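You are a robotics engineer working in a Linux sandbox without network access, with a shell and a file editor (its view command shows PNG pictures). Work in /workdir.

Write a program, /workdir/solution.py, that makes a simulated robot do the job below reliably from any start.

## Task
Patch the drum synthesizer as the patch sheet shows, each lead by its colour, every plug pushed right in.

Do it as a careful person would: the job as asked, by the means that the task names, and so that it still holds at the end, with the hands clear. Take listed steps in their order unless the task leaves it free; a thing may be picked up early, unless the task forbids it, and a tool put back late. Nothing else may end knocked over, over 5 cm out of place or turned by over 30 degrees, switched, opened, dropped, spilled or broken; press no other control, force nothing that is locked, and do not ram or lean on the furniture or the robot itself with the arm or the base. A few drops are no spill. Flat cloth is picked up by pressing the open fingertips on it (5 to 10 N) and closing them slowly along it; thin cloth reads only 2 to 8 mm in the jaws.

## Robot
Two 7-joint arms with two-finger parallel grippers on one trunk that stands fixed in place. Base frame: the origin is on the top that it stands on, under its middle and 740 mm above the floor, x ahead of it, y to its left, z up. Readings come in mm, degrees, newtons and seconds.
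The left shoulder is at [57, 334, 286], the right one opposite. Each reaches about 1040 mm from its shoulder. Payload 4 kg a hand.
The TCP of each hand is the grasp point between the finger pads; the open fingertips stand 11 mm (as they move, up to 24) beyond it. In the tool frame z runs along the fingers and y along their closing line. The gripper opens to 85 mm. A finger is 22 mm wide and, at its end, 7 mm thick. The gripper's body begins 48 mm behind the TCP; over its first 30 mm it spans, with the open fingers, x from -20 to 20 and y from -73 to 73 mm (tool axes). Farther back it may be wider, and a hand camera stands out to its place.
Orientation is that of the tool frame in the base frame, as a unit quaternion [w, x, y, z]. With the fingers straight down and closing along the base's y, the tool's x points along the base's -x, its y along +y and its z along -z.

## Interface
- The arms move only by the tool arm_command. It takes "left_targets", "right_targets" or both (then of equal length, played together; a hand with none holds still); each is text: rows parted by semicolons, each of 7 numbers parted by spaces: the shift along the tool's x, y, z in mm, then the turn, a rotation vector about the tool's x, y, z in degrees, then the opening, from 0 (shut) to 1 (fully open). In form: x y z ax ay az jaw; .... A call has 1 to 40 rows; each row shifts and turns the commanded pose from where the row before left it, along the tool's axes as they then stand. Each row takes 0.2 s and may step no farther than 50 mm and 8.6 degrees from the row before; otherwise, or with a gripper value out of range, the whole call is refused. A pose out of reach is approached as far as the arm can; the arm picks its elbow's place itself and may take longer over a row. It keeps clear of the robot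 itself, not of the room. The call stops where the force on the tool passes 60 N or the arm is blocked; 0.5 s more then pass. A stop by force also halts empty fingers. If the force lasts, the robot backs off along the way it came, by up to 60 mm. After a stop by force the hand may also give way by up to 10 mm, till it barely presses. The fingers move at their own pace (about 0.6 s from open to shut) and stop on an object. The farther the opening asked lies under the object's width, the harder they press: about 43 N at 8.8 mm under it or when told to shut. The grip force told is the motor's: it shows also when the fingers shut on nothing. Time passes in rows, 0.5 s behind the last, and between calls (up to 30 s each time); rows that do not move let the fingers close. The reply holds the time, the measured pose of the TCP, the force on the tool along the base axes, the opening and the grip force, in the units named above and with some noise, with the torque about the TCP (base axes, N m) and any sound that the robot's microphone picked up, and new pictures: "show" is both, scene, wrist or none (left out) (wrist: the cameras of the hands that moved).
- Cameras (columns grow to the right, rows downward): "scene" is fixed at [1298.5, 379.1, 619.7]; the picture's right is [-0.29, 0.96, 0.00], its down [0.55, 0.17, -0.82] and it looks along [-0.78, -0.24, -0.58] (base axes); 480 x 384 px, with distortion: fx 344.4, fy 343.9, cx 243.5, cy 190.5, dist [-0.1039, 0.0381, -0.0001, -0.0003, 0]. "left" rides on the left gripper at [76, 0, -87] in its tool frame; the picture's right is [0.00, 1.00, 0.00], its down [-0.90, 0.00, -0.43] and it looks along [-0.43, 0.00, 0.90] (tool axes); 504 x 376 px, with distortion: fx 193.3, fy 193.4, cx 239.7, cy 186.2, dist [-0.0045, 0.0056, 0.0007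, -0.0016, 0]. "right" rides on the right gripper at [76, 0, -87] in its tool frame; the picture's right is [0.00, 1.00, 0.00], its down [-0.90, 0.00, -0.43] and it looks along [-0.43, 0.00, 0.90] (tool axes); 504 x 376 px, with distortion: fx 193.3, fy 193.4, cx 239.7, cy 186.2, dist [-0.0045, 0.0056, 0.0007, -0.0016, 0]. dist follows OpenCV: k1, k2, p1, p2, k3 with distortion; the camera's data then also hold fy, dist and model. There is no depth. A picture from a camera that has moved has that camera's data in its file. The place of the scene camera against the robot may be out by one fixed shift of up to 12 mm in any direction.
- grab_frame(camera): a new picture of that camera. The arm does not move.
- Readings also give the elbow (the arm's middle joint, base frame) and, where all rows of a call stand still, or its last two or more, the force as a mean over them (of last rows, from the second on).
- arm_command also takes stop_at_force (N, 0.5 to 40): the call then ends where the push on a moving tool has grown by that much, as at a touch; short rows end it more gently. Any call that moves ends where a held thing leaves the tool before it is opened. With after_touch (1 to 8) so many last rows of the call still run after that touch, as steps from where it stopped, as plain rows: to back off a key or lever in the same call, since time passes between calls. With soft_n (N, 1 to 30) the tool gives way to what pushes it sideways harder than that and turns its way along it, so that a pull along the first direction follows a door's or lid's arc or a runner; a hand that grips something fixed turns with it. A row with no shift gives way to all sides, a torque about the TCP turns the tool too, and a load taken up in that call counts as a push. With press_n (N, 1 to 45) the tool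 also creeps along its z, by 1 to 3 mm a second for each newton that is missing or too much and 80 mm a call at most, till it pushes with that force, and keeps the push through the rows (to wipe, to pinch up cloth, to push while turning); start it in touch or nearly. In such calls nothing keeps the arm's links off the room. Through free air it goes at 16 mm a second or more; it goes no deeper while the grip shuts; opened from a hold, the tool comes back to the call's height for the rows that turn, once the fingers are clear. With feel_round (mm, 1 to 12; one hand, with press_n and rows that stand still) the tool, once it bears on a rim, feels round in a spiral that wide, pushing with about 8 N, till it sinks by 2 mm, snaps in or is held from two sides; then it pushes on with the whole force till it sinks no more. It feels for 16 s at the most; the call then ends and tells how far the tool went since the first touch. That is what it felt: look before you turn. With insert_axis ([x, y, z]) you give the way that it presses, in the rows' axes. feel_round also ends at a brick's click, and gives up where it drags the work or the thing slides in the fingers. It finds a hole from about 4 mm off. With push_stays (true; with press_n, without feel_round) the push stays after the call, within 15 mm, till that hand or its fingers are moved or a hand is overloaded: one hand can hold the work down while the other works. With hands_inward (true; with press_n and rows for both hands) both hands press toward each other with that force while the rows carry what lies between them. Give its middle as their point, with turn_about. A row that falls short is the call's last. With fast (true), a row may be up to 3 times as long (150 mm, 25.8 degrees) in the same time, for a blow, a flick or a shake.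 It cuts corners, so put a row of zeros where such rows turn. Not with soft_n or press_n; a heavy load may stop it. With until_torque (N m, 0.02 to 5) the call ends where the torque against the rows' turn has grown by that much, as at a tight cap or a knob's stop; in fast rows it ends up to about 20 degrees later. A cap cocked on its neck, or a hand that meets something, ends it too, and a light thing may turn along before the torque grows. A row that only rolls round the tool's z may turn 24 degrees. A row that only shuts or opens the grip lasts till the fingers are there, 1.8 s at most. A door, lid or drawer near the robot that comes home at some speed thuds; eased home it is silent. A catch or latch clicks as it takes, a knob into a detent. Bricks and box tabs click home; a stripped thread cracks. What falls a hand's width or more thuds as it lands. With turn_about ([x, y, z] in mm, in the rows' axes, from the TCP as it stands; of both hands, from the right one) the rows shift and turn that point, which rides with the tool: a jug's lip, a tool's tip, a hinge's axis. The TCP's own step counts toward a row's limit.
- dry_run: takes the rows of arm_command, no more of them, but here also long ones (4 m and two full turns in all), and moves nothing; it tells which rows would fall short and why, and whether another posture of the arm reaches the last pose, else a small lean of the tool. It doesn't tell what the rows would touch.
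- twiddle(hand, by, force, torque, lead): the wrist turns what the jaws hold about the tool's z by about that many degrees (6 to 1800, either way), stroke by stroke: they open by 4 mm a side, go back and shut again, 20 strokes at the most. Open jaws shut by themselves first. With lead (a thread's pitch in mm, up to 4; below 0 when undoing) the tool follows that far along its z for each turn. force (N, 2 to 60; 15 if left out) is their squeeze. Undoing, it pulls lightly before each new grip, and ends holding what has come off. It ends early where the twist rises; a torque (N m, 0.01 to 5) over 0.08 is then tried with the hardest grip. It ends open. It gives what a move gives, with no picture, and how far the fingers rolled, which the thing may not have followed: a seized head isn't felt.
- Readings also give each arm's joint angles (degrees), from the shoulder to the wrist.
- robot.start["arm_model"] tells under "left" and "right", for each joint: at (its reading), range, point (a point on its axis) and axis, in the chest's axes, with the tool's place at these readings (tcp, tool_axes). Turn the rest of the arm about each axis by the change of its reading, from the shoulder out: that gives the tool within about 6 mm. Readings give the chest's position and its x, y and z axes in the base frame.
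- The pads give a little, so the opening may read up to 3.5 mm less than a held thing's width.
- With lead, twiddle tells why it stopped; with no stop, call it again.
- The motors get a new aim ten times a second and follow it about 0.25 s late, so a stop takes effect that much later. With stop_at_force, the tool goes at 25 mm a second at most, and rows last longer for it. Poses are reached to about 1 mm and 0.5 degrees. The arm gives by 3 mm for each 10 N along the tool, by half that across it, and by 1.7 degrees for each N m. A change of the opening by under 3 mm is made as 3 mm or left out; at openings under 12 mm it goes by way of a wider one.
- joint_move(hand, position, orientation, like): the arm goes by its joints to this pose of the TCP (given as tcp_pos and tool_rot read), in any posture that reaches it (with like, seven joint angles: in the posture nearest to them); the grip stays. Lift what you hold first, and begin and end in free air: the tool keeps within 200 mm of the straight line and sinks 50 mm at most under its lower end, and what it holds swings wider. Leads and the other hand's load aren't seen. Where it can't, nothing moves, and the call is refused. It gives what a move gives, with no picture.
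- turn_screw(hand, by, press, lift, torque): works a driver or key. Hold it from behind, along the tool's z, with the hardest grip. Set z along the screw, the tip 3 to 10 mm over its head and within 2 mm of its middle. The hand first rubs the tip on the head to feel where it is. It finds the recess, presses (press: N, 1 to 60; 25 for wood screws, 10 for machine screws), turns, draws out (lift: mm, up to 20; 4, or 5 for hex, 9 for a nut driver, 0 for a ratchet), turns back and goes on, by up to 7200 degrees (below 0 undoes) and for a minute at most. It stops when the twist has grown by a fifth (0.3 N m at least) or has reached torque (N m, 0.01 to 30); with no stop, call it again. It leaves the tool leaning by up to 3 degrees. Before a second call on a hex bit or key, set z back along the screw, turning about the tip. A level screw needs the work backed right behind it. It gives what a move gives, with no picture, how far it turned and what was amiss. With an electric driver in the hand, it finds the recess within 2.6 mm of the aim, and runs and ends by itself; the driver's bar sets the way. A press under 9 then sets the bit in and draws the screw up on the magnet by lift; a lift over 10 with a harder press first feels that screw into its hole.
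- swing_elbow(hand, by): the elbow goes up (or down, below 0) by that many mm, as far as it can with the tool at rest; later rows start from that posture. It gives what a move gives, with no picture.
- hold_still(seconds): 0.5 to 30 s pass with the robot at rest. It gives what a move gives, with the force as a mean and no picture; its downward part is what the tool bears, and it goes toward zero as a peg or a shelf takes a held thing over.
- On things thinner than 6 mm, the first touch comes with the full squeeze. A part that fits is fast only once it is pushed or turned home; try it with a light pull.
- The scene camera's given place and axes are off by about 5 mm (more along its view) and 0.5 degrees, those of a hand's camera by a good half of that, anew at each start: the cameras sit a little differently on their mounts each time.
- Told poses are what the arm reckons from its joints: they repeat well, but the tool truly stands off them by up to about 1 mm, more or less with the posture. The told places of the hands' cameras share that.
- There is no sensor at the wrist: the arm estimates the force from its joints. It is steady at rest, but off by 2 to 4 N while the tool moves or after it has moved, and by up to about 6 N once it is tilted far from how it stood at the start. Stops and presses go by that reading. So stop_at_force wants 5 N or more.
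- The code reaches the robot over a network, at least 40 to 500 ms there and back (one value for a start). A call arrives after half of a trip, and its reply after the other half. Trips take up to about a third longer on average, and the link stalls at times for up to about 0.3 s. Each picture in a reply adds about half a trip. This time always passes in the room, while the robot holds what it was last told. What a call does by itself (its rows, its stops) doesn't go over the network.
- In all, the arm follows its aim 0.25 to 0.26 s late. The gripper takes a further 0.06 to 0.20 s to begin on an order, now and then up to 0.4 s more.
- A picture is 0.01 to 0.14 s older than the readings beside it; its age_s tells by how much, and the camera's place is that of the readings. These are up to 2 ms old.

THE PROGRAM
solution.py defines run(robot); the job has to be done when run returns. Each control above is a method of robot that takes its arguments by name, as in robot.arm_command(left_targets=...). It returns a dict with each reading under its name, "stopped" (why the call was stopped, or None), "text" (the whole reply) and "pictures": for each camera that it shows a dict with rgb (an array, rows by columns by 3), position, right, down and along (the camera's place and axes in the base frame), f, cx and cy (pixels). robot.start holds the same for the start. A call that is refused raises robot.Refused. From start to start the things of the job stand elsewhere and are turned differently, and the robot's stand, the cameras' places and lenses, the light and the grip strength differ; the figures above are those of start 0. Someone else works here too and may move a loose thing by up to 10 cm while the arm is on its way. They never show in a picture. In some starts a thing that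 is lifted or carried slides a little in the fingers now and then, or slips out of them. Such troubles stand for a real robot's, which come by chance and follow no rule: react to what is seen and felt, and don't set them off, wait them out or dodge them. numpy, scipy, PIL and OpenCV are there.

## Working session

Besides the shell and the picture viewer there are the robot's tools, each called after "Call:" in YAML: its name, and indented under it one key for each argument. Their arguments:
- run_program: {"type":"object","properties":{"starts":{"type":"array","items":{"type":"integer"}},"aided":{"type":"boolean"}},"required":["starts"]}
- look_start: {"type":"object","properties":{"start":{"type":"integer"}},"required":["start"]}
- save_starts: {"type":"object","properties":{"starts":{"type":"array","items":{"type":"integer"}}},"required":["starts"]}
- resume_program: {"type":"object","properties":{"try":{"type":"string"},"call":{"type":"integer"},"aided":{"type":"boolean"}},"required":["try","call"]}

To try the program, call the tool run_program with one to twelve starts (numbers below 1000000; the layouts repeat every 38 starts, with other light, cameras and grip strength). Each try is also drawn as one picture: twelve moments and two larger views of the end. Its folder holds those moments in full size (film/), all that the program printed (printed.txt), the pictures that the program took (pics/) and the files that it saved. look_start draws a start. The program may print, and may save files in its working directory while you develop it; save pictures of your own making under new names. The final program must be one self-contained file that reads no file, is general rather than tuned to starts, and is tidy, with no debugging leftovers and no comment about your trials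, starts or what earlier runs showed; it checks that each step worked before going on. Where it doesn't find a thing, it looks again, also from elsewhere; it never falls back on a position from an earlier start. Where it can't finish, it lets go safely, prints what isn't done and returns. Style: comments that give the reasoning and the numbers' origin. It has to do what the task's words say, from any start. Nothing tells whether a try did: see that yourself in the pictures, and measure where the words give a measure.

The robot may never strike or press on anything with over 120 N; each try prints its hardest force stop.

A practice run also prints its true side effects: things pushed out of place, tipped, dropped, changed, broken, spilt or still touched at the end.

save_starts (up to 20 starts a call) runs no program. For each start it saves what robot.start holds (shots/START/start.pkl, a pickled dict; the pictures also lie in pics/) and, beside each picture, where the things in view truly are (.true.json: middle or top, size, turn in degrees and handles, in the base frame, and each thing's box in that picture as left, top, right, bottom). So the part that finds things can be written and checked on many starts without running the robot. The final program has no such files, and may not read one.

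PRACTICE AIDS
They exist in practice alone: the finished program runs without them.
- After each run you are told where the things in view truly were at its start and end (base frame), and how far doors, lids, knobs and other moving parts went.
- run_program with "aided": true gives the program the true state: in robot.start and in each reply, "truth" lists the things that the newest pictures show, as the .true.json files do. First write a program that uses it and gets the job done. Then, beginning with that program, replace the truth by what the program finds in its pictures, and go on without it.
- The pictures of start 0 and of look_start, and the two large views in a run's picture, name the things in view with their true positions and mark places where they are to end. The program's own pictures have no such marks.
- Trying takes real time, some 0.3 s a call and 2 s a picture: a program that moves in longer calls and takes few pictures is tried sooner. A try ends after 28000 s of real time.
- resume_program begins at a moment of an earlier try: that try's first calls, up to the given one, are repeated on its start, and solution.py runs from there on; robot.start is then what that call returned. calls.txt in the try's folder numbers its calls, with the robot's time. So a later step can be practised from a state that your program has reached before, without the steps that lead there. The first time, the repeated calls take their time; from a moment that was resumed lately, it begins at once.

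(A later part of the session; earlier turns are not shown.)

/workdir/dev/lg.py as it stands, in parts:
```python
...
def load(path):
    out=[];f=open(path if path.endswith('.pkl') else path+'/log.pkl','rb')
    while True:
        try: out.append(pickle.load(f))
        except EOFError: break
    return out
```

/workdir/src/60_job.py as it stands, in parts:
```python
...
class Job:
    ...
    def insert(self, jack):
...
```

```bash
cd /workdir; sed -n 1,330p src/60_job.py
```

```text
# ---------------------------------------------------------------------------
# The job
# ---------------------------------------------------------------------------

HIGH_Z = 400.0                      # a move by the joints, which may sink by 50, stays clear here
CLEAR_Z = 325.0                     # here the fingertips pass over a loop that stands upright
CARRY_Z = 190.0                     # lower, so that the lead's other plug is dragged less
HOVER = 80.0                        # a pin this far over the panel shows above most cords
LOOK_OPENING = 50.0
PRESS_OPENING = 10.5                # the fingers pass the relief and bear on the barrel's shoulder
ENTRY_PUSH = 12.0                   # N; more would turn the plug in the fingers where it misses
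HOME_PUSH, HARDEST_PUSH = 45.0, 55.0    # N; the most that press_n gives, and just under the arm's own stop
GIVE = np.array([0.15, 0.15, 0.3])  # mm per N of a hand that points down, as the interface tells
DETENT = 16.0                       # the depth at which the jack's spring meets the pin
PROUD = 2.0                         # a cord under the barrel leaves it 4 mm proud


class Job:
    """The arm nearer to the synthesizer does the work; the other one stands aside."""

    def __init__(self, robot):
        self.robot = robot
        readings = dict(robot.start)
        self.hand, self.idle = (Arm(robot, name, readings) for name in ('left', 'right'))
        self.room = None
        self.patch = {}             # colour: its two jacks
        self.whereabouts = {}       # colour: where to look first for its loose plugs
        self.tried = []             # where a plug was reached for, and by which of its parts
        self.setbacks = Counter()   # colour: the steps that seated no plug
        self.entry_yaws = {}        # jack: the turn of the hand that entered its plug
        self.home = {}              # jack: how proud its plug felt, once it was right in
        self.holding = None         # the colour and the grasp of the plug in the fingers

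    @property
    def panel(self):
        return self.room.panel

    @property
    def front(self):
        return self.panel.yaw - 90

    def open_jacks(self, colour):
        return [jack for jack in self.patch[colour] if jack not in self.room.seated]

    # ----- getting about -----

    def move(self, *poses, step=48.0):
        """Follows a path: by feel where a pull on a cord would drag the synthesizer."""
        hand = self.hand
        path = trace([hand.pose, *map(hand.unwound, poses)], step, 8.0)
        tethered = self.holding and self.room.anchors(self.holding[0])
        risky = [bool(tethered) or self.room.among_loops(pose) for pose in [hand.pose, *path]]
        for by_feel, legs in itertools.groupby(zip(path, risky, risky[1:]), lambda leg: leg[1] or leg[2]):
            stretch = [leg[0] for leg in legs]
            if not by_feel:
                hand.go(*stretch)
            elif not hand.feel(*stretch):
                raise Snag('something holds the hand back')

    def ease(self, pose):
        """By how much the arm stays short of straight and of folded, and clear of the sheet."""
        hand = self.hand
        return min(hand.spare_reach(pose), hand.span(pose) - LEAST_SPAN, self.room.arm_gap(*hand.joints(pose)))

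    def route(self, goal, height, via=()):
        """A clear way up, across and down that the arm can follow, or None."""
        hand = self.hand
        stops = [hand.pose, *map(hand.unwound, [*via, goal])]
        for z in height + np.arange(4) * 60:
            path = [hand.drawn_in(stop.at_height(z)) if stop.p[2] < z else stop for stop in stops] + stops[-1:]
            if self.room.clear(trace([hand.pose, *path], 30, 10)[1:], hand.opening, nudge=RADIUS):
                return path if hand.reaches(*path) else None
        return None

    def traverse(self, path):
        """Follows a route piece by piece with the elbow raised, to pass over the sheet."""
        hand = self.hand
        for pose in trace([hand.pose, *path], 110, 35):
            hand.lift_elbow()
            self.move(pose)

    def empty_route(self, goal):
        """An empty hand goes over the loops rather than through them. It points down while
        it turns past straight ahead, for in line with the forearm the wrist would flip over."""
        hand = self.hand
        middle = trace([hand.pose, hand.unwound(goal)])[2:-2]
        crossing = any(self.room.among_loops(pose.at_height(max(pose.p[2], CARRY_Z))) for pose in middle)
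        ahead = [pose._replace(pitch=20) for pose in middle
                 if pose.pitch > 20 and abs(pose.yaw - hand.outward(pose.p)) < 5]
        ways = itertools.product([CLEAR_Z] * crossing + [CARRY_Z - 40], [ahead[:1]] * bool(ahead) + [[]])
        return next(filter(None, (self.route(goal, *way) for way in ways)), None)

    def way_up(self):
        """A path to above the loops. Where a joint is at its end, the hand has to turn as it
        rises; over a far jack it has to lean toward the robot and draw back."""
        hand, here = self.hand, self.hand.pose
        out = heading(hand.outward(here.p))
        leaning = np.clip(here.pitch + 25 * np.sign(out @ heading(here.yaw)), -40, 60)
        for swing, back, pitch in itertools.product((0, 30, -30), (0, 30, 60, 100, 150), (here.pitch, leaning)):
            top = Pose(here.at_height(max(CLEAR_Z, here.p[2] + 30)).p - out * back, here.yaw + swing, pitch)
            low = Pose(here.p + UP * 30, here.yaw + swing / 3, here.pitch + (pitch - here.pitch) / 3)
            if hand.spare_reach(top) > -10 and self.room.clear([top], hand.opening) and hand.reaches(low, top):
                return low, top
        return here.moved(UP * 30), hand.drawn_in(here.at_height(max(CLEAR_Z, here.p[2] + 30)))

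    def withdraw(self):
        """Rises out of the cords. One that has caught is given slack and shaken off."""
        hand = self.hand
        for swing, tilt in ((40, -20), (-80, 35), (90, -35), (-120, 20), (70, 0)):
            try:
                return self.move(*self.way_up())
            except Snag:
                if not hand.stopped_by_force:
                    raise Trouble('the arm cannot rise in this posture') from None
                here = hand.pose
                slack = here.moved(0.3 * (self.panel.middle - here.p)).at_height(max(here.p[2] - 50, PANEL_Z + 75))
                note('  hooked', here.p, hand.force)
                hand.feel(slack, slack._replace(yaw=here.yaw + swing, pitch=np.clip(here.pitch + tilt, -35, 35)))
        self.move(*self.way_up())

    def look_from(self, *stands):
        """A picture from the first place, yaw and pitch of the camera that can be reached, or None."""
        if self.hand.contorted:
            self.recover()
        self.hand.opening = FULL_OPENING
        for stand in stands:
            pose = Pose.placing(CAMERA, *stand)
            if self.ease(pose) > 0 and (path := self.empty_route(pose)):
                self.traverse(path)
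                return self.hand.picture()
        return None

    # ----- the survey -----

    def scene(self):
        view = View('scene', self.robot.grab_frame(camera='scene')['pictures']['scene'])
        view.hide(self.hand.parts() + self.idle.parts())
        return view

    def find_panel(self):
        """Finds the synthesizer roughly, and brings one arm over it and the other out of the way."""
        best = 0.0, None
        for look in (self.scene, self.hand.picture, self.idle.picture):
            best = max(best, search_panel(look(), (500, 0), 600, range(0, 360, 4), 4), key=lambda found: found[0])
            note('rough', best[0], best[1] and best[1].middle)
            # Nothing else scores this much, not even the drawing on the sheet.
            if best[0] > 0.62:
                break
        if (panel := best[1]) is None:
            raise Trouble('the synthesizer is not in view')
        self.room = Room(panel)
        self.hand, self.idle = hand, idle = sorted(
            (self.hand, self.idle), key=lambda arm: np.linalg.norm(arm.shoulder - panel.middle))
        aside = idle.shoulder + (420, 220 * np.sign(idle.shoulder[1]), 120)
        idle.call(idle.rows_along([idle.pose._replace(p=aside)]))
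        goal = Pose.placing(CAMERA, panel.place(50, 60, HIGH_Z), self.front - 90, 15)
        # A long move by the joints may be refused; then the hand goes most of the way straight.
        if not hand.unfold(goal):
            hand.call(hand.rows_along([hand.pose._replace(p=goal.at_height(HIGH_Z).p)]))
            if not hand.unfold(goal):
                raise Trouble('the synthesizer is out of reach')

    def calibrate(self):
        """Fixes the panel's pose and the camera's mount from views at several angles."""
        hand, side = self.hand, self.front - 90
        view = self.look_from((self.panel.place(84, 60, 290), side, 15))
        yaws = self.panel.yaw + np.arange(-12, 13)
        score, panel = search_panel(view or hand.picture(), self.panel.middle, 130, yaws, 2)
        if score < 0.4:
            raise Trouble('the synthesizer is not where it seemed to be')
        self.room = Room(panel)
        views = [view, self.look_from((panel.place(-50, 60, 230), side, -20)),
                 self.look_from((panel.place(84, 40, 270), self.front, 20))]
        views = [view for view in views if view]
        for reach in (8, 3.5):
            sightings = [(view, jacks) for view in views if len(jacks := spot_jacks(view, panel, reach)) >= 4]
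            if len(sightings) < 2:
                raise Trouble('the jacks were seen in too few pictures')
            panel, mount, miss = adjust(panel, sightings, MOUNT_ERROR)
        if miss > 0.6:
            raise Trouble('the pictures of the panel do not agree')
        self.room = Room(panel)
        hand.mount, hand.gains = hand.mount + mount, hand.gains * white_balance(views, panel)
        note('panel', score, panel.origin, panel.yaw, mount, miss)

    def read_sheet(self):
        looks = [functools.partial(self.look_from, (self.panel.place(u, 0, z), self.front, -25))
                 for u, z in ((-220, 380), (-170, 340))]
        for look in (looks[0], self.scene, looks[1], self.scene):
            view = look()
            score, sheet = search_sheet(view, self.panel) if view else (0, None)
            if score > 0.5:
                with contextlib.suppress(Trouble):
                    self.room.sheet, self.patch = sheet, read_patch(view, sheet)
                    return
        raise Trouble('the patch sheet could not be read')

    def survey(self):
        for attempt in range(3):
            for arm in (self.hand, self.idle):
                # Even after the 50 mm that a move by the joints may sink, this is above the sheet.
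                arm.call(arm.rows_along([arm.pose.at_height(max(arm.p[2], 380 + 40 * attempt))]))
            try:
                self.find_panel()
                self.calibrate()
                return self.read_sheet()
            except Trouble:
                note('survey', _why())
                if attempt == 2:
                    raise

    def follow_panel(self, view, target=None):
        """Sets the panel right by its empty jacks, for it may have been shifted; tells whether it could.

        Three jacks fix it anywhere. Two will do where it stands as before or where its modules
        are seen, and so will the one aimed at, if that has not moved.
        """
        empty = [jack for jack in JACKS if jack not in self.room.seated]

        def sightings():
            near = spot_jacks(view, self.panel, 4, empty)
            yield self.panel, near, 3
            yield self.panel, spot_jacks(view, self.panel, 12, empty), 3
            yield self.panel, near, 1 if target in near else 2
            yaws = self.panel.yaw + np.arange(-40, 41, 2)
            if found := search_panel(without_leads(view), self.panel.middle, 130, yaws, 3)[1]:
                yield found, spot_jacks(view, found, 8, empty), 2

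        for guess, jacks, least in sightings():
            if len(jacks) >= least:
                panel, _, miss = adjust(guess, [(view, jacks)])
                note('  follow', len(jacks), target in jacks, self.room.board.local(panel.middle)[:2] - DRAWING_MIDDLE, panel.yaw - self.room.board.yaw, miss)
                if miss < 0.6:
                    self.room.panel = panel
                    return True
        note('  follow failed')
        return False

    # ----- finding plugs -----

    def plugs_in(self, view, colour):
        """What may be loose plugs of a colour: beside the synthesizer, on it, or on the cords over it."""
        room = self.room
        standing = {jack: room.block(((u - 9, v - 9, PANEL_Z), (u + 9, v + 9, PANEL_Z + BARREL + RELIEF)))
                    for jack in room.seated for u, v in [JACK_PITCH * jack]}
        # The higher a plug lies, the less can hide it; but the lead's seated plug must never pass for it.
        over = view.without([room.sheet.corners] + [standing[jack] for jack in self.patch[colour] if jack in standing])
        on = over.without([room.block(KNOBS), *standing.values()])
        finds = search_plugs(on.without([room.block(CASE)]), colour, room.ground)
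        for masked, perch in [(on, 0)] + [(over, PERCH)] * bool(standing):
            if not any(find.sure for find in finds):
                finds += search_plugs(masked, colour, room.ground, PANEL_Z, perch)
        return finds

    def overlook(self, u, v):
        """A picture from above a place. A far place needs a hand that leans back more."""
        return self.look_from(*[(self.panel.place(u, v - pitch - 25, 280), self.front, pitch)
                                for pitch in (20, 35, 50)])

    def look_across(self, plug):
        """A picture of a plug's side, which shows how it slopes; best from away from the case."""
        side = level_frame(plug)[1]
        sights = [sign * side * 150 - UP * height for height in (220, 270) for sign in (1, -1)]
        sights.sort(key=lambda sight: -sight[2] - np.linalg.norm((plug.middle - sight - self.panel.middle)[:2]) / 10)
        # The camera looks 25 degrees behind the fingers, which hide the picture's lower part.
        return self.look_from(*[
            (plug.middle - sight, self.front, np.degrees(np.arctan2(sight @ self.panel.front, -sight[2])) + 15)
            for sight in sights if self.room.in_sight(plug.middle, plug.middle - sight)])

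    def take_stock(self):
        """Notes where the leads lie, from a picture on each side of the synthesizer."""
        for place in ((330, 0), (-200, 110)):
            if view := self.overlook(*place):
                view.hide([self.room.block(CASE)])
                for colour in self.patch:
                    known = self.room.lying.setdefault(colour, [])
                    if len(known) < 2:
                        known += [find.plug for find in self.plugs_in(view, colour) if find.sure][:2 - len(known)]
        self.whereabouts = {colour: np.mean([plug.middle for plug in plugs], 0)
                            for colour, plugs in self.room.lying.items() if plugs}
        note('stock', {c: [self.panel.local(p.middle)[:2].round().tolist() for p in P] for c, P in self.room.lying.items()})

    def measure(self, colour, finds):
        """Takes a second picture of finds; gives each as a plug, with the evidence in both pictures."""
        views = [view for view in (finds[0].view, self.look_across(finds[0].plug)) if view]
        fits = [locate_plug(views, colour, find.plug, self.room.ground) for find in finds]
        note('  seen', colour, [(round(float(f.score), 1), self.panel.local(p.middle).round(), round(wrap(yaw_of(p.axis) - self.front)), round(np.degrees(np.arcsin(-p.axis[2]))), e.sum(1)) for f, (p, e) in zip(finds, fits)])
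        return fits

    def likeliest(self, colour, finds):
        """Of doubtful finds, the plug that a second picture bears out best; nothing but a plug scores 2 there."""
        merit, best = -np.inf, None
        for find in sorted(finds, key=lambda find: 0.5 * self.tries_at(find.plug.middle) - find.score)[:6]:
            plug, evidence = self.measure(colour, [find])[0]
            worth = evidence[1:].sum() - 0.25 * self.tries_at(plug.middle)
            if worth > merit and (find.sure or convincing(evidence.mean(0), 1.2)):
                merit, best = worth, plug
            if merit > 2:
                break
        if best is None:
            raise Trouble(f'no loose {colour} plug is in sight')
        return best

    def find(self, colour):
        """Looks for the loose plugs of a lead, first where they last were. What is doubtful has to wait."""
        self.room.lying[colour] = []
        middle = self.panel.local(self.whereabouts.get(colour, self.panel.middle))[:2]
        places = [(-170, 110), (330, 20), (84, 70), (-170, -30), (330, -130), (300, 150), (84, 190), (-330, 110)]
        places.sort(key=lambda place: np.linalg.norm(place - middle))
        # A seated lead has drawn its other plug nearer.
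        places.insert(0, np.clip(middle, (-150 if self.room.anchors(colour) else -230, -130), (340, 150)))
        doubtful, loose = [], len(self.open_jacks(colour))
        for place in places:
            view = self.overlook(*place)
            finds = self.plugs_in(view, colour) if view else []
            sure = [find for find in finds if find.sure][:loose]
            # A plug that has given trouble waits too, for the lead's other one may lie better.
            if len(sure) == loose or any(self.tries_at(find.plug.middle) < 2 for find in sure):
                return [plug for plug, _ in self.measure(colour, sure)]
            doubtful += finds
        return [self.likeliest(colour, doubtful)]

    # ----- taking and laying down -----

    def fitting(self, grasps, plug, least_bite, nudge=0.0):
        """The grasps in which the hand can come straight down onto a plug.
        With leave to nudge other plugs, the arm may use up some of its margins too."""
        room = self.room
```

```bash
cd /workdir/dev; cat lg.py; python - <<'E'
import lg
L=lg.load('../runs/041_start1035/log.pkl') if True else None
print(type(L), len(L))
for i,e in enumerate(L):
    try:
        print(i, str(e)[:400].replace('\n',' '))
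    except Exception as x: print(x)
E
```

```text
import pickle
def load(path):
    out=[];f=open(path if path.endswith('.pkl') else path+'/log.pkl','rb')
    while True:
        try: out.append(pickle.load(f))
        except EOFError: break
    return out
<class 'list'> 26
0 ('start', {}, {'stopped': None, 'text': 'time: 0.0\nleft_tcp_pos: [310.7, 721.5, 300.8]\nleft_tool_rot: [-0.001, 0.0, 1.0, 0.0]\nleft_force: [0.0, 0.0, 0.0]\nleft_moment: [0.0, 0.0, 0.0]\nleft_gripper_width: 85.1\nleft_finger_force: 0.1\nleft_joint angles: [-55.0, 22.0, 3.8, 80.1, -1.4, 78.0, -121.2]\nleft_elbow: [145.8, 462.0, 676.0]\nright_tcp_pos: [451.0, -88.7, 276.2]\nright_tool_rot: [0.0, 0.
1 ('arm_command', {'left_targets': '0.079 0.000 -39.600 -0.000 0.000 0.000 1.000;0.079 0.000 -39.600 -0.000 0.000 0.000 1.000'}, {'stopped': None, 'text': "time: 1.2\nleft_tcp_pos: [310.3, 721.6, 380.2]\nleft_tool_rot: [0.0, 0.0, 1.0, 0.001]\nleft_force: [0.6, 0.4, 0.0]\nleft_moment: [-0.19, 0.0, -0.04]\nleft_gripper_width: 85.1\nleft_finger_force: 0.1\nleft_joint angles: [-54.4, 20.8, 5.1, 67.2, -1
2 ('arm_command', {'right_targets': '0.000 0.069 -34.600 0.115 -0.000 0.000 1.000;0.000 0.000 -34.600 0.000 -0.000 0.000 1.000;0.000 0.000 -34.600 0.000 -0.000 0.000 1.000'}, {'stopped': None, 'text': "time: 2.5\nleft_tcp_pos: [310.3, 721.6, 379.8]\nleft_tool_rot: [-0.001, 0.0, 1.0, 0.0]\nleft_force: [0.5, 0.5, 0.1]\nleft_moment: [-0.21, -0.02, -0.05]\nleft_gripper_width: 85.1\nleft_finger_force: 0.
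3 ('grab_frame', {'camera': 'scene'}, {'stopped': None, 'text': 'taken', 'taken': '', 'truth': [{'name': 'synth lead', 'centre': [585.0, 469.0, 3.0], 'corners': [[538.0, 542.0, 2.0], [516.0, 521.0, 2.0], [660.0, 370.0, 7.0], [660.0, 370.0, 7.0]], 'top_z': 7.0}, {'name': 'synth lead plug', 'centre': [682.0, 348.0, 7.0], 'size': [14.0, 14.0, 68.0], 'yaw': 45.0, 'tilt': 90, 'foot_top_z': [0.0, 14.0]}, 
4 ('grab_frame', {'camera': 'left'}, {'stopped': None, 'text': 'taken', 'taken': '', 'truth': [{'name': 'synth lead', 'centre': [585.0, 469.0, 3.0], 'corners': [[538.0, 542.0, 2.0], [516.0, 521.0, 2.0], [660.0, 370.0, 7.0], [660.0, 370.0, 7.0]], 'top_z': 7.0}, {'name': 'synth lead plug', 'centre': [682.0, 348.0, 7.0], 'size': [14.0, 14.0, 68.0], 'yaw': 45.0, 'tilt': 90, 'foot_top_z': [0.0, 14.0]}, {
5 ('grab_frame', {'camera': 'right'}, {'stopped': None, 'text': 'taken', 'taken': '', 'truth': [{'name': 'synth lead', 'centre': [585.0, 469.0, 3.0], 'corners': [[538.0, 542.0, 2.0], [516.0, 521.0, 2.0], [660.0, 370.0, 7.0], [660.0, 370.0, 7.0]], 'top_z': 7.0}, {'name': 'synth lead plug', 'centre': [682.0, 348.0, 7.0], 'size': [14.0, 14.0, 68.0], 'yaw': 45.0, 'tilt': 90, 'foot_top_z': [0.0, 14.0]}, 
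6 ('arm_command', {'right_targets': '-0.716 -10.850 -0.613 0.131 -0.008 8.372 1.000;-2.288 -10.632 -0.588 0.017 0.000 8.372 1.000;-3.812 -10.185 -0.585 0.017 -0.000 8.372 1.000;-5.254 -9.522 -0.583 0.017 -0.000 8.372 1.000;-6.585 -8.656 -0.580 0.017 -0.000 8.372 1.000;-7.775 -7.605 -0.577 0.017 -0.000 8.372 1.000;-8.799 -6.392 -0.575 0.017 -0.000 8.372 1.000;-9.636 -5.043 -0.574 0.017 0.000 8.372 1.
7 ('arm_command', {'right_targets': '3.958 -10.129 -0.601 0.017 -0.000 8.372 1.000;2.441 -10.597 -0.598 0.017 -0.000 8.372 1.000;0.872 -10.840 -0.595 0.017 0.000 8.372 1.000'}, {'stopped': None, 'text': "time: 19.4\nleft_tcp_pos: [310.3, 721.6, 379.9]\nleft_tool_rot: [0.0, 0.0, 1.0, 0.0]\nleft_force: [0.6, 0.5, 0.0]\nleft_moment: [-0.21, -0.03, -0.04]\nleft_gripper_width: 85.1\nleft_finger_force: 0.
8 ('joint_move', {'hand': 'left', 'position': [664.4895053133503, 156.85042685200455, 296.29420568505947], 'like': [16.138189535478773, 35.0, 0.0, 75.0, 0.0, 60.0, 119.86181046452123], 'orientation': [-0.12102177802451286, -0.3714017820789542, 0.9192516681590038, -0.04889597221910403]}, {'refused': 'it found no way there; nothing moved'})
9 ('arm_command', {'left_targets': '-8.237 -13.134 -0.467 0.000 0.000 8.372 1.000;-10.061 -11.794 -0.467 0.000 0.000 8.372 1.000;-11.672 -10.204 -0.467 0.000 0.000 8.372 1.000;-13.033 -8.396 -0.467 0.000 0.000 8.372 1.000;-14.116 -6.409 -0.467 0.000 0.000 8.372 1.000;-14.899 -4.285 -0.467 0.000 0.000 8.372 1.000;-15.364 -2.070 -0.467 0.000 0.000 8.372 1.000;-15.502 0.189 -0.467 0.000 0.000 8.372 1.0
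10 ('arm_command', {'left_targets': '-1.883 -15.388 -0.467 0.000 0.000 8.372 1.000;-4.104 -14.950 -0.467 0.000 0.000 8.372 1.000;-6.237 -14.193 -0.467 0.000 0.000 8.372 1.000'}, {'stopped': None, 'text': "time: 31.7\nleft_tcp_pos: [641.4, 192.7, 398.8]\nleft_tool_rot: [0.002, -0.196, 0.981, -0.001]\nleft_force: [1.8, -0.3, -1.6]\nleft_moment: [-0.06, 0.17, 0.01]\nleft_gripper_width: 85.1\nleft_finger
11 ('joint_move', {'hand': 'left', 'position': [664.4895053133503, 156.85042685200455, 296.29420568505947], 'like': [16.138189535478773, 35.0, 0.0, 75.0, 0.0, 60.0, 119.86181046452123], 'orientation': [-0.12102177802451286, -0.3714017820789542, 0.9192516681590038, -0.04889597221910403]}, {'refused': 'it found no way there; nothing moved'})
12 ('arm_command', {'left_targets': '-0.075 -0.058 -21.200 -0.157 -0.000 0.001 1.000'}, {'stopped': None, 'text': "time: 32.9\nleft_tcp_pos: [641.0, 192.8, 400.9]\nleft_tool_rot: [0.003, -0.196, 0.981, -0.001]\nleft_force: [1.5, -0.8, -1.5]\nleft_moment: [0.15, -0.04, 0.01]\nleft_gripper_width: 85.1\nleft_finger_force: 0.0\nleft_joint angles: [12.5, 49.4, -6.2, 12.2, 5.4, 118.1, 143.5]\nleft_elbow: [
13 ('arm_command', {'right_targets': '0.026 0.000 -12.800 0.000 -0.000 0.000 1.000'}, {'stopped': None, 'text': "time: 33.9\nleft_tcp_pos: [641.0, 192.8, 401.5]\nleft_tool_rot: [0.004, -0.196, 0.981, -0.002]\nleft_force: [1.3, -1.5, -1.3]\nleft_moment: [0.21, 0.01, -0.03]\nleft_gripper_width: 85.1\nleft_finger_force: 0.1\nleft_joint angles: [12.5, 49.3, -6.3, 12.3, 5.4, 118.0, 143.4]\nleft_elbow: [37
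14 ('grab_frame', {'camera': 'scene'}, {'stopped': None, 'text': 'taken', 'taken': '', 'truth': [{'name': 'synth lead', 'centre': [585.0, 469.0, 3.0], 'corners': [[538.0, 542.0, 2.0], [516.0, 521.0, 2.0], [660.0, 370.0, 7.0], [660.0, 370.0, 7.0]], 'top_z': 7.0}, {'name': 'synth lead plug', 'centre': [682.0, 348.0, 7.0], 'size': [14.0, 14.0, 68.0], 'yaw': 45.0, 'tilt': 90, 'foot_top_z': [0.0, 14.0]}, 
15 ('arm_command', {'right_targets': '0.344 -1.339 13.998 0.115 0.000 0.000 1.000'}, {'stopped': None, 'text': "time: 37.1\nleft_tcp_pos: [641.0, 192.7, 401.5]\nleft_tool_rot: [0.004, -0.196, 0.981, -0.002]\nleft_force: [1.3, -1.6, -1.2]\nleft_moment: [0.23, 0.01, -0.02]\nleft_gripper_width: 85.1\nleft_finger_force: 0.1\nleft_joint angles: [12.5, 49.3, -6.3, 12.3, 5.4, 118.0, 143.4]\nleft_elbow: [372
16 ('joint_move', {'hand': 'left', 'position': [664.5311777545273, 156.52287763287308, 296.29420568505947], 'like': [16.16558508033184, 35.0, 0.0, 75.0, 0.0, 60.0, 119.83441491966818], 'orientation': [-0.12102177802451286, -0.3714017820789542, 0.9192516681590038, -0.04889597221910403]}, {'refused': 'it found no way there; nothing moved'})
17 ('arm_command', {'left_targets': '-7.812 -42.433 1.788 -0.314 -0.000 0.002 1.000'}, {'stopped': None, 'text': "time: 38.2\nleft_tcp_pos: [643.0, 188.6, 400.4]\nleft_tool_rot: [0.009, -0.196, 0.981, -0.003]\nleft_force: [0.7, 0.1, 0.9]\nleft_moment: [-0.12, 0.04, 0.04]\nleft_gripper_width: 85.1\nleft_finger_force: 0.0\nleft_joint angles: [12.8, 49.1, -6.2, 12.9, 5.5, 117.0, 143.1]\nleft_elbow: [371
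18 ('joint_move', {'hand': 'left', 'position': [664.5311777545273, 156.52287763287308, 296.29420568505947], 'like': [16.16558508033184, 35.0, 0.0, 75.0, 0.0, 60.0, 119.83441491966818], 'orientation': [-0.12102177802451286, -0.3714017820789542, 0.9192516681590038, -0.04889597221910403]}, {'refused': 'it found no way there; nothing moved'})
19 ('arm_command', {'left_targets': '-0.491 -0.280 -29.795 -0.539 0.000 0.009 1.000;-0.491 0.000 -29.796 0.000 -0.000 0.000 1.000'}, {'stopped': None, 'text': "time: 39.4\nleft_tcp_pos: [641.7, 188.7, 403.5]\nleft_tool_rot: [0.008, -0.196, 0.981, -0.003]\nleft_force: [2.5, -0.4, 0.5]\nleft_moment: [-0.13, 0.22, -0.06]\nleft_gripper_width: 85.1\nleft_finger_force: 0.1\nleft_joint angles: [12.9, 49.4, 
20 ('arm_command', {'right_targets': '0.000 -0.218 -27.199 -0.458 -0.000 -0.000 1.000;0.000 -0.000 -27.200 -0.000 -0.000 -0.000 1.000'}, {'stopped': None, 'text': "time: 40.6\nleft_tcp_pos: [641.8, 188.8, 403.4]\nleft_tool_rot: [0.008, -0.196, 0.981, -0.003]\nleft_force: [2.4, -0.3, 0.5]\nleft_moment: [-0.14, 0.21, -0.06]\nleft_gripper_width: 85.1\nleft_finger_force: 0.0\nleft_joint angles: [12.9, 49
21 ('grab_frame', {'camera': 'scene'}, {'stopped': None, 'text': 'taken', 'taken': '', 'truth': [{'name': 'synth lead', 'centre': [585.0, 469.0, 3.0], 'corners': [[538.0, 542.0, 2.0], [516.0, 521.0, 2.0], [660.0, 370.0, 7.0], [660.0, 370.0, 7.0]], 'top_z': 7.0}, {'name': 'synth lead plug', 'centre': [682.0, 348.0, 7.0], 'size': [14.0, 14.0, 68.0], 'yaw': 45.0, 'tilt': 90, 'foot_top_z': [0.0, 14.0]}, 
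22 ('arm_command', {'right_targets': '-0.122 0.343 27.000 0.000 -0.000 0.000 1.000;-0.122 0.344 27.000 -0.000 -0.000 -0.000 1.000'}, {'stopped': None, 'text': "time: 44.1\nleft_tcp_pos: [641.8, 188.8, 403.4]\nleft_tool_rot: [0.008, -0.196, 0.981, -0.003]\nleft_force: [2.3, -0.4, 0.6]\nleft_moment: [-0.12, 0.2, -0.06]\nleft_gripper_width: 85.1\nleft_finger_force: 0.0\nleft_joint angles: [12.9, 49.5, -
23 ('joint_move', {'hand': 'left', 'position': [664.5254721930385, 156.48242396046402, 296.29420568505947], 'like': [16.16924093646463, 35.0, 0.0, 75.0, 0.0, 60.0, 119.83075906353537], 'orientation': [-0.12102177802451286, -0.3714017820789542, 0.9192516681590038, -0.04889597221910403]}, {'refused': 'it found no way there; nothing moved'})
24 ('arm_command', {'left_targets': '-8.510 -38.536 3.871 -0.516 0.000 0.007 1.000'}, {'stopped': None, 'text': "time: 45.2\nleft_tcp_pos: [644.1, 185.7, 402.0]\nleft_tool_rot: [0.009, -0.196, 0.981, -0.003]\nleft_force: [-0.2, -0.3, 1.9]\nleft_moment: [-0.05, -0.16, -0.06]\nleft_gripper_width: 85.1\nleft_finger_force: 0.0\nleft_joint angles: [13.3, 50.2, -6.0, 10.2, 5.5, 118.6, 143.0]\nleft_elbow: [
25 ('joint_move', {'hand': 'left', 'position': [664.5254721930385, 156.48242396046402, 296.29420568505947], 'like': [16.16924093646463, 35.0, 0.0, 75.0, 0.0, 60.0, 119.83075906353537], 'orientation': [-0.12102177802451286, -0.3714017820789542, 0.9192516681590038, -0.04889597221910403]}, {'refused': 'it found no way there; nothing moved'})
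```

```bash
cd /workdir/dev; cat > /tmp/q.py <<'E'
import sys; sys.path.insert(0,'/workdir'); sys.path.insert(0,'/workdir/dev')
import lg, numpy as np
from scipy.spatial.transform import Rotation
L=lg.load('../runs/041_start1035/log.pkl')
st=L[0][2]
print(st['arm_model']['left'])
a=L[8][1]
R=Rotation.from_quat(a['orientation'],scalar_first=True).as_matrix()
p=np.array(a['position'])
w=p-R[:,2]*310
sh=np.array(st['chest position'])+np.array(st['arm_model']['left']['point'][1])@np.array(st['chest axes'])
print(R.round(2),w,sh,np.linalg.norm(w-sh))
for i in (10,12,17): print(L[i][2]['text'])
E
python /tmp/q.py; sed -n 1,229p ../src/10_core.py
```

```text
{'at': [-55.03, 21.95, 3.77, 80.12, -1.41, 78.04, -121.2], 'range': [[-175.0, 175.0], [-126.0, 126.0], [-175.0, 175.0], [2.0, 145.0], [-175.0, 175.0], [-117.0, 117.0], [-175.0, 175.0]], 'point': [[60.0, 330.0, -128.3], [55.6, 333.1, 0.0], [95.4, 401.2, 195.2], [145.9, 462.3, 390.1], [256.9, 633.4, 346.6], [310.7, 722.0, 324.5], [310.6, 721.8, 157.0]], 'axis': [[0.0, 0.0, -1.0], [-0.8195, 0.5731, 0.0], [0.2142, 0.3063, 0.9275], [-0.8527, 0.5218, 0.0246], [0.5062, 0.8369, -0.2083], [-0.8556, 0.5176, 0.0005], [-0.001, -0.0006, -1.0]], 'slides': [False, False, False, False, False, False, False], 'tcp': [310.5, 721.7, 15.0], 'tool_axes': [[-1.0, -0.0005, 0.001], [-0.0005, 1.0, -0.0006], [-0.001, -0.0006, -1.0]]}
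[[-0.69 -0.69 -0.19]
 [-0.67  0.72 -0.18]
 [ 0.26  0.   -0.97]] [722.20494578 212.58557985 595.73121183] [ 55.76662 332.98888 285.8    ] 744.7780560883106
time: 31.7
left_tcp_pos: [641.4, 192.7, 398.8]
left_tool_rot: [0.002, -0.196, 0.981, -0.001]
left_force: [1.8, -0.3, -1.6]
left_moment: [-0.06, 0.17, 0.01]
left_gripper_width: 85.1
left_finger_force: 0.2
left_joint angles: [12.4, 49.5, -6.3, 12.5, 5.4, 117.8, 143.5]
left_elbow: [372.9, 266.9, 559.8]
left hand out of reach, approached as far as the arm can: row 1 (row 1: joint 6 at its end (1 is at the shoulder); short by 12.0 mm and 6.0 degrees)
right_tcp_pos: [482.0, -554.4, 407.1]
right_tool_rot: [-0.001, -0.002, 1.0, 0.0]
right_force: [-0.3, 0.5, 0.1]
right_moment: [0.01, 0.08, 0.03]
right_gripper_width: 85.1
right_finger_force: 0.1
right_joint angles: [-3.4, 26.6, 46.4, 59.6, -19.2, 100.8, -136.9]
right_elbow: [251.1, -348.9, 660.0]
left joints allow a turn about the tool's z of: [30.0, -320.0]
chest position: [0.1, -0.1, 285.8]
chest axes: [[1.0, 0.0, 0.0], [0.0, 1.0, 0.0], [0.0, 0.0, 1.0]]
time: 32.9
left_tcp_pos: [641.0, 192.8, 400.9]
left_tool_rot: [0.003, -0.196, 0.981, -0.001]
left_force: [1.5, -0.8, -1.5]
left_moment: [0.15, -0.04, 0.01]
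left_gripper_width: 85.1
left_finger_force: 0.0
left_joint angles: [12.5, 49.4, -6.2, 12.2, 5.4, 118.1, 143.5]
left_elbow: [373.1, 266.0, 559.9]
left hand out of reach, approached as far as the arm can: row 1 (row 1: joint 6 at its end (1 is at the shoulder); short by 18.0 mm and 0.0 degrees)
right_tcp_pos: [482.0, -554.3, 407.2]
right_tool_rot: [-0.001, -0.002, 1.0, 0.0]
right_force: [-0.2, 0.5, 0.2]
right_moment: [0.0, 0.08, 0.04]
right_gripper_width: 85.1
right_finger_force: 0.1
right_joint angles: [-3.4, 26.6, 46.4, 59.6, -19.2, 100.8, -136.9]
right_elbow: [251.1, -348.9, 660.0]
left joints allow a turn about the tool's z of: [30.0, -320.0]
chest position: [0.1, -0.1, 285.8]
chest axes: [[1.0, 0.0, 0.0], [0.0, 1.0, 0.0], [0.0, 0.0, 1.0]]
time: 38.2
left_tcp_pos: [643.0, 188.6, 400.4]
left_tool_rot: [0.009, -0.196, 0.981, -0.003]
left_force: [0.7, 0.1, 0.9]
left_moment: [-0.12, 0.04, 0.04]
left_gripper_width: 85.1
left_finger_force: 0.0
left_joint angles: [12.8, 49.1, -6.2, 12.9, 5.5, 117.0, 143.1]
left_elbow: [371.1, 265.0, 561.8]
left hand out of reach, approached as far as the arm can: row 1 (row 1: joint 6 at its end (1 is at the shoulder); short by 39.0 mm and 0.0 degrees)
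right_tcp_pos: [481.6, -556.0, 405.6]
right_tool_rot: [0.0, -0.002, 1.0, -0.004]
right_force: [0.8, -0.6, -0.3]
right_moment: [0.18, 0.17, 0.07]
right_gripper_width: 85.1
right_finger_force: 0.2
right_joint angles: [-3.1, 26.4, 46.5, 60.2, -18.7, 100.1, -136.9]
right_elbow: [249.9, -348.0, 661.0]
left joints allow a turn about the tool's z of: [30.0, -320.0]
chest position: [0.1, -0.1, 285.8]
chest axes: [[1.0, 0.0, 0.0], [0.0, 1.0, 0.0], [0.0, 0.0, 1.0]]
"""Patches the drum synthesizer as its patch sheet shows.

The arm nearer to the synthesizer finds the panel, reads the sheet and then takes
one plug after another from where it lies. Over the jack the hand's camera measures
how the plug sits in the fingers. The pin sweeps other cords off the jack, is felt
into it and let go, and the fingertips press the plug home from above, which also
tells how deep it sits. A cord that has got under a plug is combed out. At the end
every plug is looked at from four sides, and pressed again if it stands proud.

The synthesizer stands loose, so wherever a cord could catch on the hand, the hand
moves by feel.
"""
import contextlib
import copy
import functools
import itertools
from collections import Counter, deque, namedtuple

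import cv2
import numpy as np
from scipy.optimize import least_squares, minimize
from scipy.spatial.transform import Rotation

UP = np.array([0.0, 0.0, 1.0])


class Trouble(Exception):
    """A step did not work; the caller may look again and retry."""


class Snag(Trouble):
    """The hand, or the lead in it, was held back on its way."""


# ---------------------------------------------------------------------------
# Geometry. Lengths are in mm and angles in degrees, in the base frame.
# ---------------------------------------------------------------------------

def unit(v):
    return v / np.linalg.norm(v, axis=-1, keepdims=True)


def heading(yaw):
    return np.array([np.cos(np.radians(yaw)), np.sin(np.radians(yaw)), 0.0])


def yaw_of(v):
    return np.degrees(np.arctan2(v[1], v[0]))


def wrap(angle):
    return (angle + 180.0) % 360.0 - 180.0


def turn(rotvec):
    return cv2.Rodrigues(np.radians(np.asarray(rotvec, float)))[0]


def turn_between(first, second):
    """Rotation vector from one attitude to another, in the axes of the first."""
    return np.degrees(Rotation.from_matrix(first.T @ second).as_rotvec())


def box_distance(points, low, high):
    """Signed distance from a box whose edges run along the points' axes."""
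    d = np.maximum(np.subtract(low, points), np.subtract(points, high))
    return np.linalg.norm(np.maximum(d, 0), axis=-1) + np.minimum(d.max(-1), 0)


def segment_distance(points, a, b):
    t = np.clip((points - a) @ (b - a) / ((b - a) @ (b - a)), 0, 1)
    return np.linalg.norm(points - a - t[..., None] * (b - a), axis=-1)


class Pose(namedtuple('Pose', 'p yaw pitch')):
    """A tool pose with a level closing line, which is all that this job needs.

    The hand's camera is on the side that yaw points to. At pitch 0 the fingers
    point down; a positive pitch swings them toward yaw, so the camera is on top.
    """

    @property
    def R(self):
        c, s = np.cos(np.radians(self.pitch)), np.sin(np.radians(self.pitch))
        h = heading(self.yaw)
        return np.column_stack([h * c + UP * s, (h[1], -h[0], 0.0), h * s - UP * c])

    def moved(self, by):
        return self._replace(p=self.p + by)

    def at_height(self, z):
        return self.moved(UP * (z - self.p[2]))

    def apart(self, other):
        """A distance in which a degree counts as much as it moves the camera."""
        return np.linalg.norm([*(self.p - other.p), 2 * (self.yaw - other.yaw), 2 * (self.pitch - other.pitch)])

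    def to_base(self, points):
        return self.p + np.asarray(points, float) @ self.R.T

    @staticmethod
    def placing(tool_point, place, yaw, pitch):
        """The pose that brings a point of the tool to a place."""
        return Pose(place - Pose(np.zeros(3), yaw, pitch).to_base(tool_point), yaw, pitch)


def trace(poses, step=40.0, swing=8.0):
    """Poses along straight legs, without the first, no more than a step apart."""
    out = []
    for a, b in zip(poses, poses[1:]):
        angle = np.hypot(b.yaw - a.yaw, b.pitch - a.pitch)
        n = int(np.ceil(max(np.linalg.norm(b.p - a.p) / step, angle / swing, 1)))
        out += [Pose(*(x + (y - x) * k / n for x, y in zip(a, b))) for k in range(1, n + 1)]
    return out


# ---------------------------------------------------------------------------
# The hand's shape, in the tool frame, for clearances and for what it hides.
# ---------------------------------------------------------------------------

CAMERA = np.array([76.0, 0.0, -87.0])
HALF_FINGER = 11.0


def fingertip(opening):
    """How far the tips stand beyond the TCP: each swings on a link of 57.5 mm."""
    return np.sqrt(57.5 ** 2 - (opening / 2 - 5.5) ** 2) - 33.0


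def hand_parts(opening):
    """The corners of convex parts, measured in pictures of one hand by the other."""
    y, z = opening / 2, fingertip(opening)
    knuckle = np.array([62.0, -87.0]) + np.array([-5.0, 21.0]) * (85 - opening) / 71
    finger = [
        (11, [(y, z), (y + 7, z), (y + 13, z - 9), (y, z - 38), (y + 13, z - 34)]),
        (13, [(y, z - 38), (y + 11, z - 28), (y + 31, z - 47), (y + 2, z - 51)]),
        (11, [(y + 20, z - 52), (y + 31, z - 47), knuckle + (7, 0), knuckle - (10, 10)]),
        (19, [(y + 1, z - 42), (y + 13, z - 42), (21, -80), (6, -80)])]
    parts = [np.array([(sx * half, sy * a, b) for sx in (-1, 1) for a, b in outline])
             for half, outline in finger for sy in (-1, 1)]
    ring = np.array([heading(a) for a in range(0, 360, 45)])
    parts.append(np.array([(sx * a, sy * b, c) for sx in (-1, 1) for sy in (-1, 1)
                           for a, b, c in ((18, 20, -48), (20, 43, -78), (34, 32, -105))]))
    parts.append(np.vstack([ring * 40 + UP * -105, ring * 45 + UP * -200]))
    parts.append(np.vstack([ring * 45 + UP * -200, ring * 48 + UP * -340]))
    parts.append(np.array(list(itertools.product((35, 77), (-47, 47), (-166, -141)))))
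    parts.append(np.array(list(itertools.product((-58, -30), (-15, 15), (-120, -81)))))
    parts.append(np.array([(a, sy * 15, b) for sy in (-1, 1)
                           for a, b in ((88, -80), (62, -92), (74, -118), (100, -106))]))
    return parts


@functools.lru_cache(None)
def hand_points(opening):
    """Points on the parts' edges and diagonals, closer together than a plug is wide."""
    out = []
    for part in hand_parts(opening):
        for a, b in itertools.combinations(part, 2):
            out.append(np.linspace(a, b, int(np.linalg.norm(b - a) / (6 if a[2] > -150 else 30)) + 2))
    points = np.vstack(out)
    cells = np.round(points / np.clip(np.round(-points[:, 2:] / 12), 2, 14)).astype(int)
    return np.vstack([points[np.unique(cells, axis=0, return_index=True)[1]], *hand_parts(opening)])


# ---------------------------------------------------------------------------
# Pictures
# ---------------------------------------------------------------------------

class View:
    """A picture with its camera's place, which calibration may correct."""

    def __init__(self, name, picture, gains=1, mount=np.zeros(6)):
        self.name, self.lens, self.mount = name, picture, mount
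        self.rgb = np.asarray(picture['rgb'], np.float32) * gains
        self.told = (np.array(picture['position'], float),
                     np.array([picture[k] for k in ('right', 'down', 'along')], float))
        self.correct(0)
        self.seen = np.ones(self.rgb.shape[:2], np.float32)

    def correct(self, error):
        """Applies the mount's error and a further one: a shift and a turn in the camera's axes."""
        (position, axes), error = self.told, self.mount + error
        self.position, self.axes = position + error[:3] @ axes, turn(error[3:]).T @ axes

    def in_tool(self, p, R):
        """The view in the frame of the tool that carries the camera."""
        view = copy.copy(self)
        view.told = (self.told[0] - p) @ R, self.told[1] @ R
        view.correct(0)
        return view

    def project(self, points):
        c = (np.asarray(points) - self.position) @ self.axes.T
        depth = np.maximum(c[..., 2], 1e-3)
        # Far outside the picture the lens polynomial would fold back into it.
        x, y = np.clip(c[..., 0] / depth, -2, 2), np.clip(c[..., 1] / depth, -2, 2)
        k1, k2, p1, p2, k3 = self.lens['dist']
        r = x * x + y * y
        gain = 1 + r * (k1 + r * (k2 + r * k3))
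        return np.stack([
            self.lens['cx'] + self.lens['f'] * (x * gain + 2 * p1 * x * y + p2 * (r + 2 * x * x)),
            self.lens['cy'] + self.lens['fy'] * (y * gain + 2 * p2 * x * y + p1 * (r + 2 * y * y))], -1)

    def sample(self, image, points):
        """An image's values at a 2-D array of points in the room; 0 outside it."""
        uv = self.project(points).astype(np.float32)
        return cv2.remap(image, uv[..., 0], uv[..., 1], cv2.INTER_LINEAR)

    def hide(self, parts):
        """Marks the pixels behind convex parts as telling nothing."""
        for part in parts:
            a, b = np.triu_indices(len(part), 1)
            points = np.vstack([part[a] + (part[b] - part[a]) * t for t in np.linspace(0, 1, 6)])
            c = (points - self.position) @ self.axes.T
            points = points[(c[:, 2] > 8) & (np.abs(c[:, :2]).max(1) < 2 * c[:, 2])]
            if len(points) > 2:
                hull = cv2.convexHull(np.round(self.project(points) * 8).astype(np.int32))
                cv2.fillConvexPoly(self.seen, hull, 0.0, shift=3)

    def without(self, parts):
        """A copy in which these parts are hidden too."""
        view = copy.copy(self)
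        view.seen = self.seen.copy()
        view.hide(parts)
        return view


def plane_grid(origin, across, down, us, vs):
    return origin + np.asarray(us)[None, :, None] * across + np.asarray(vs)[:, None, None] * down
```

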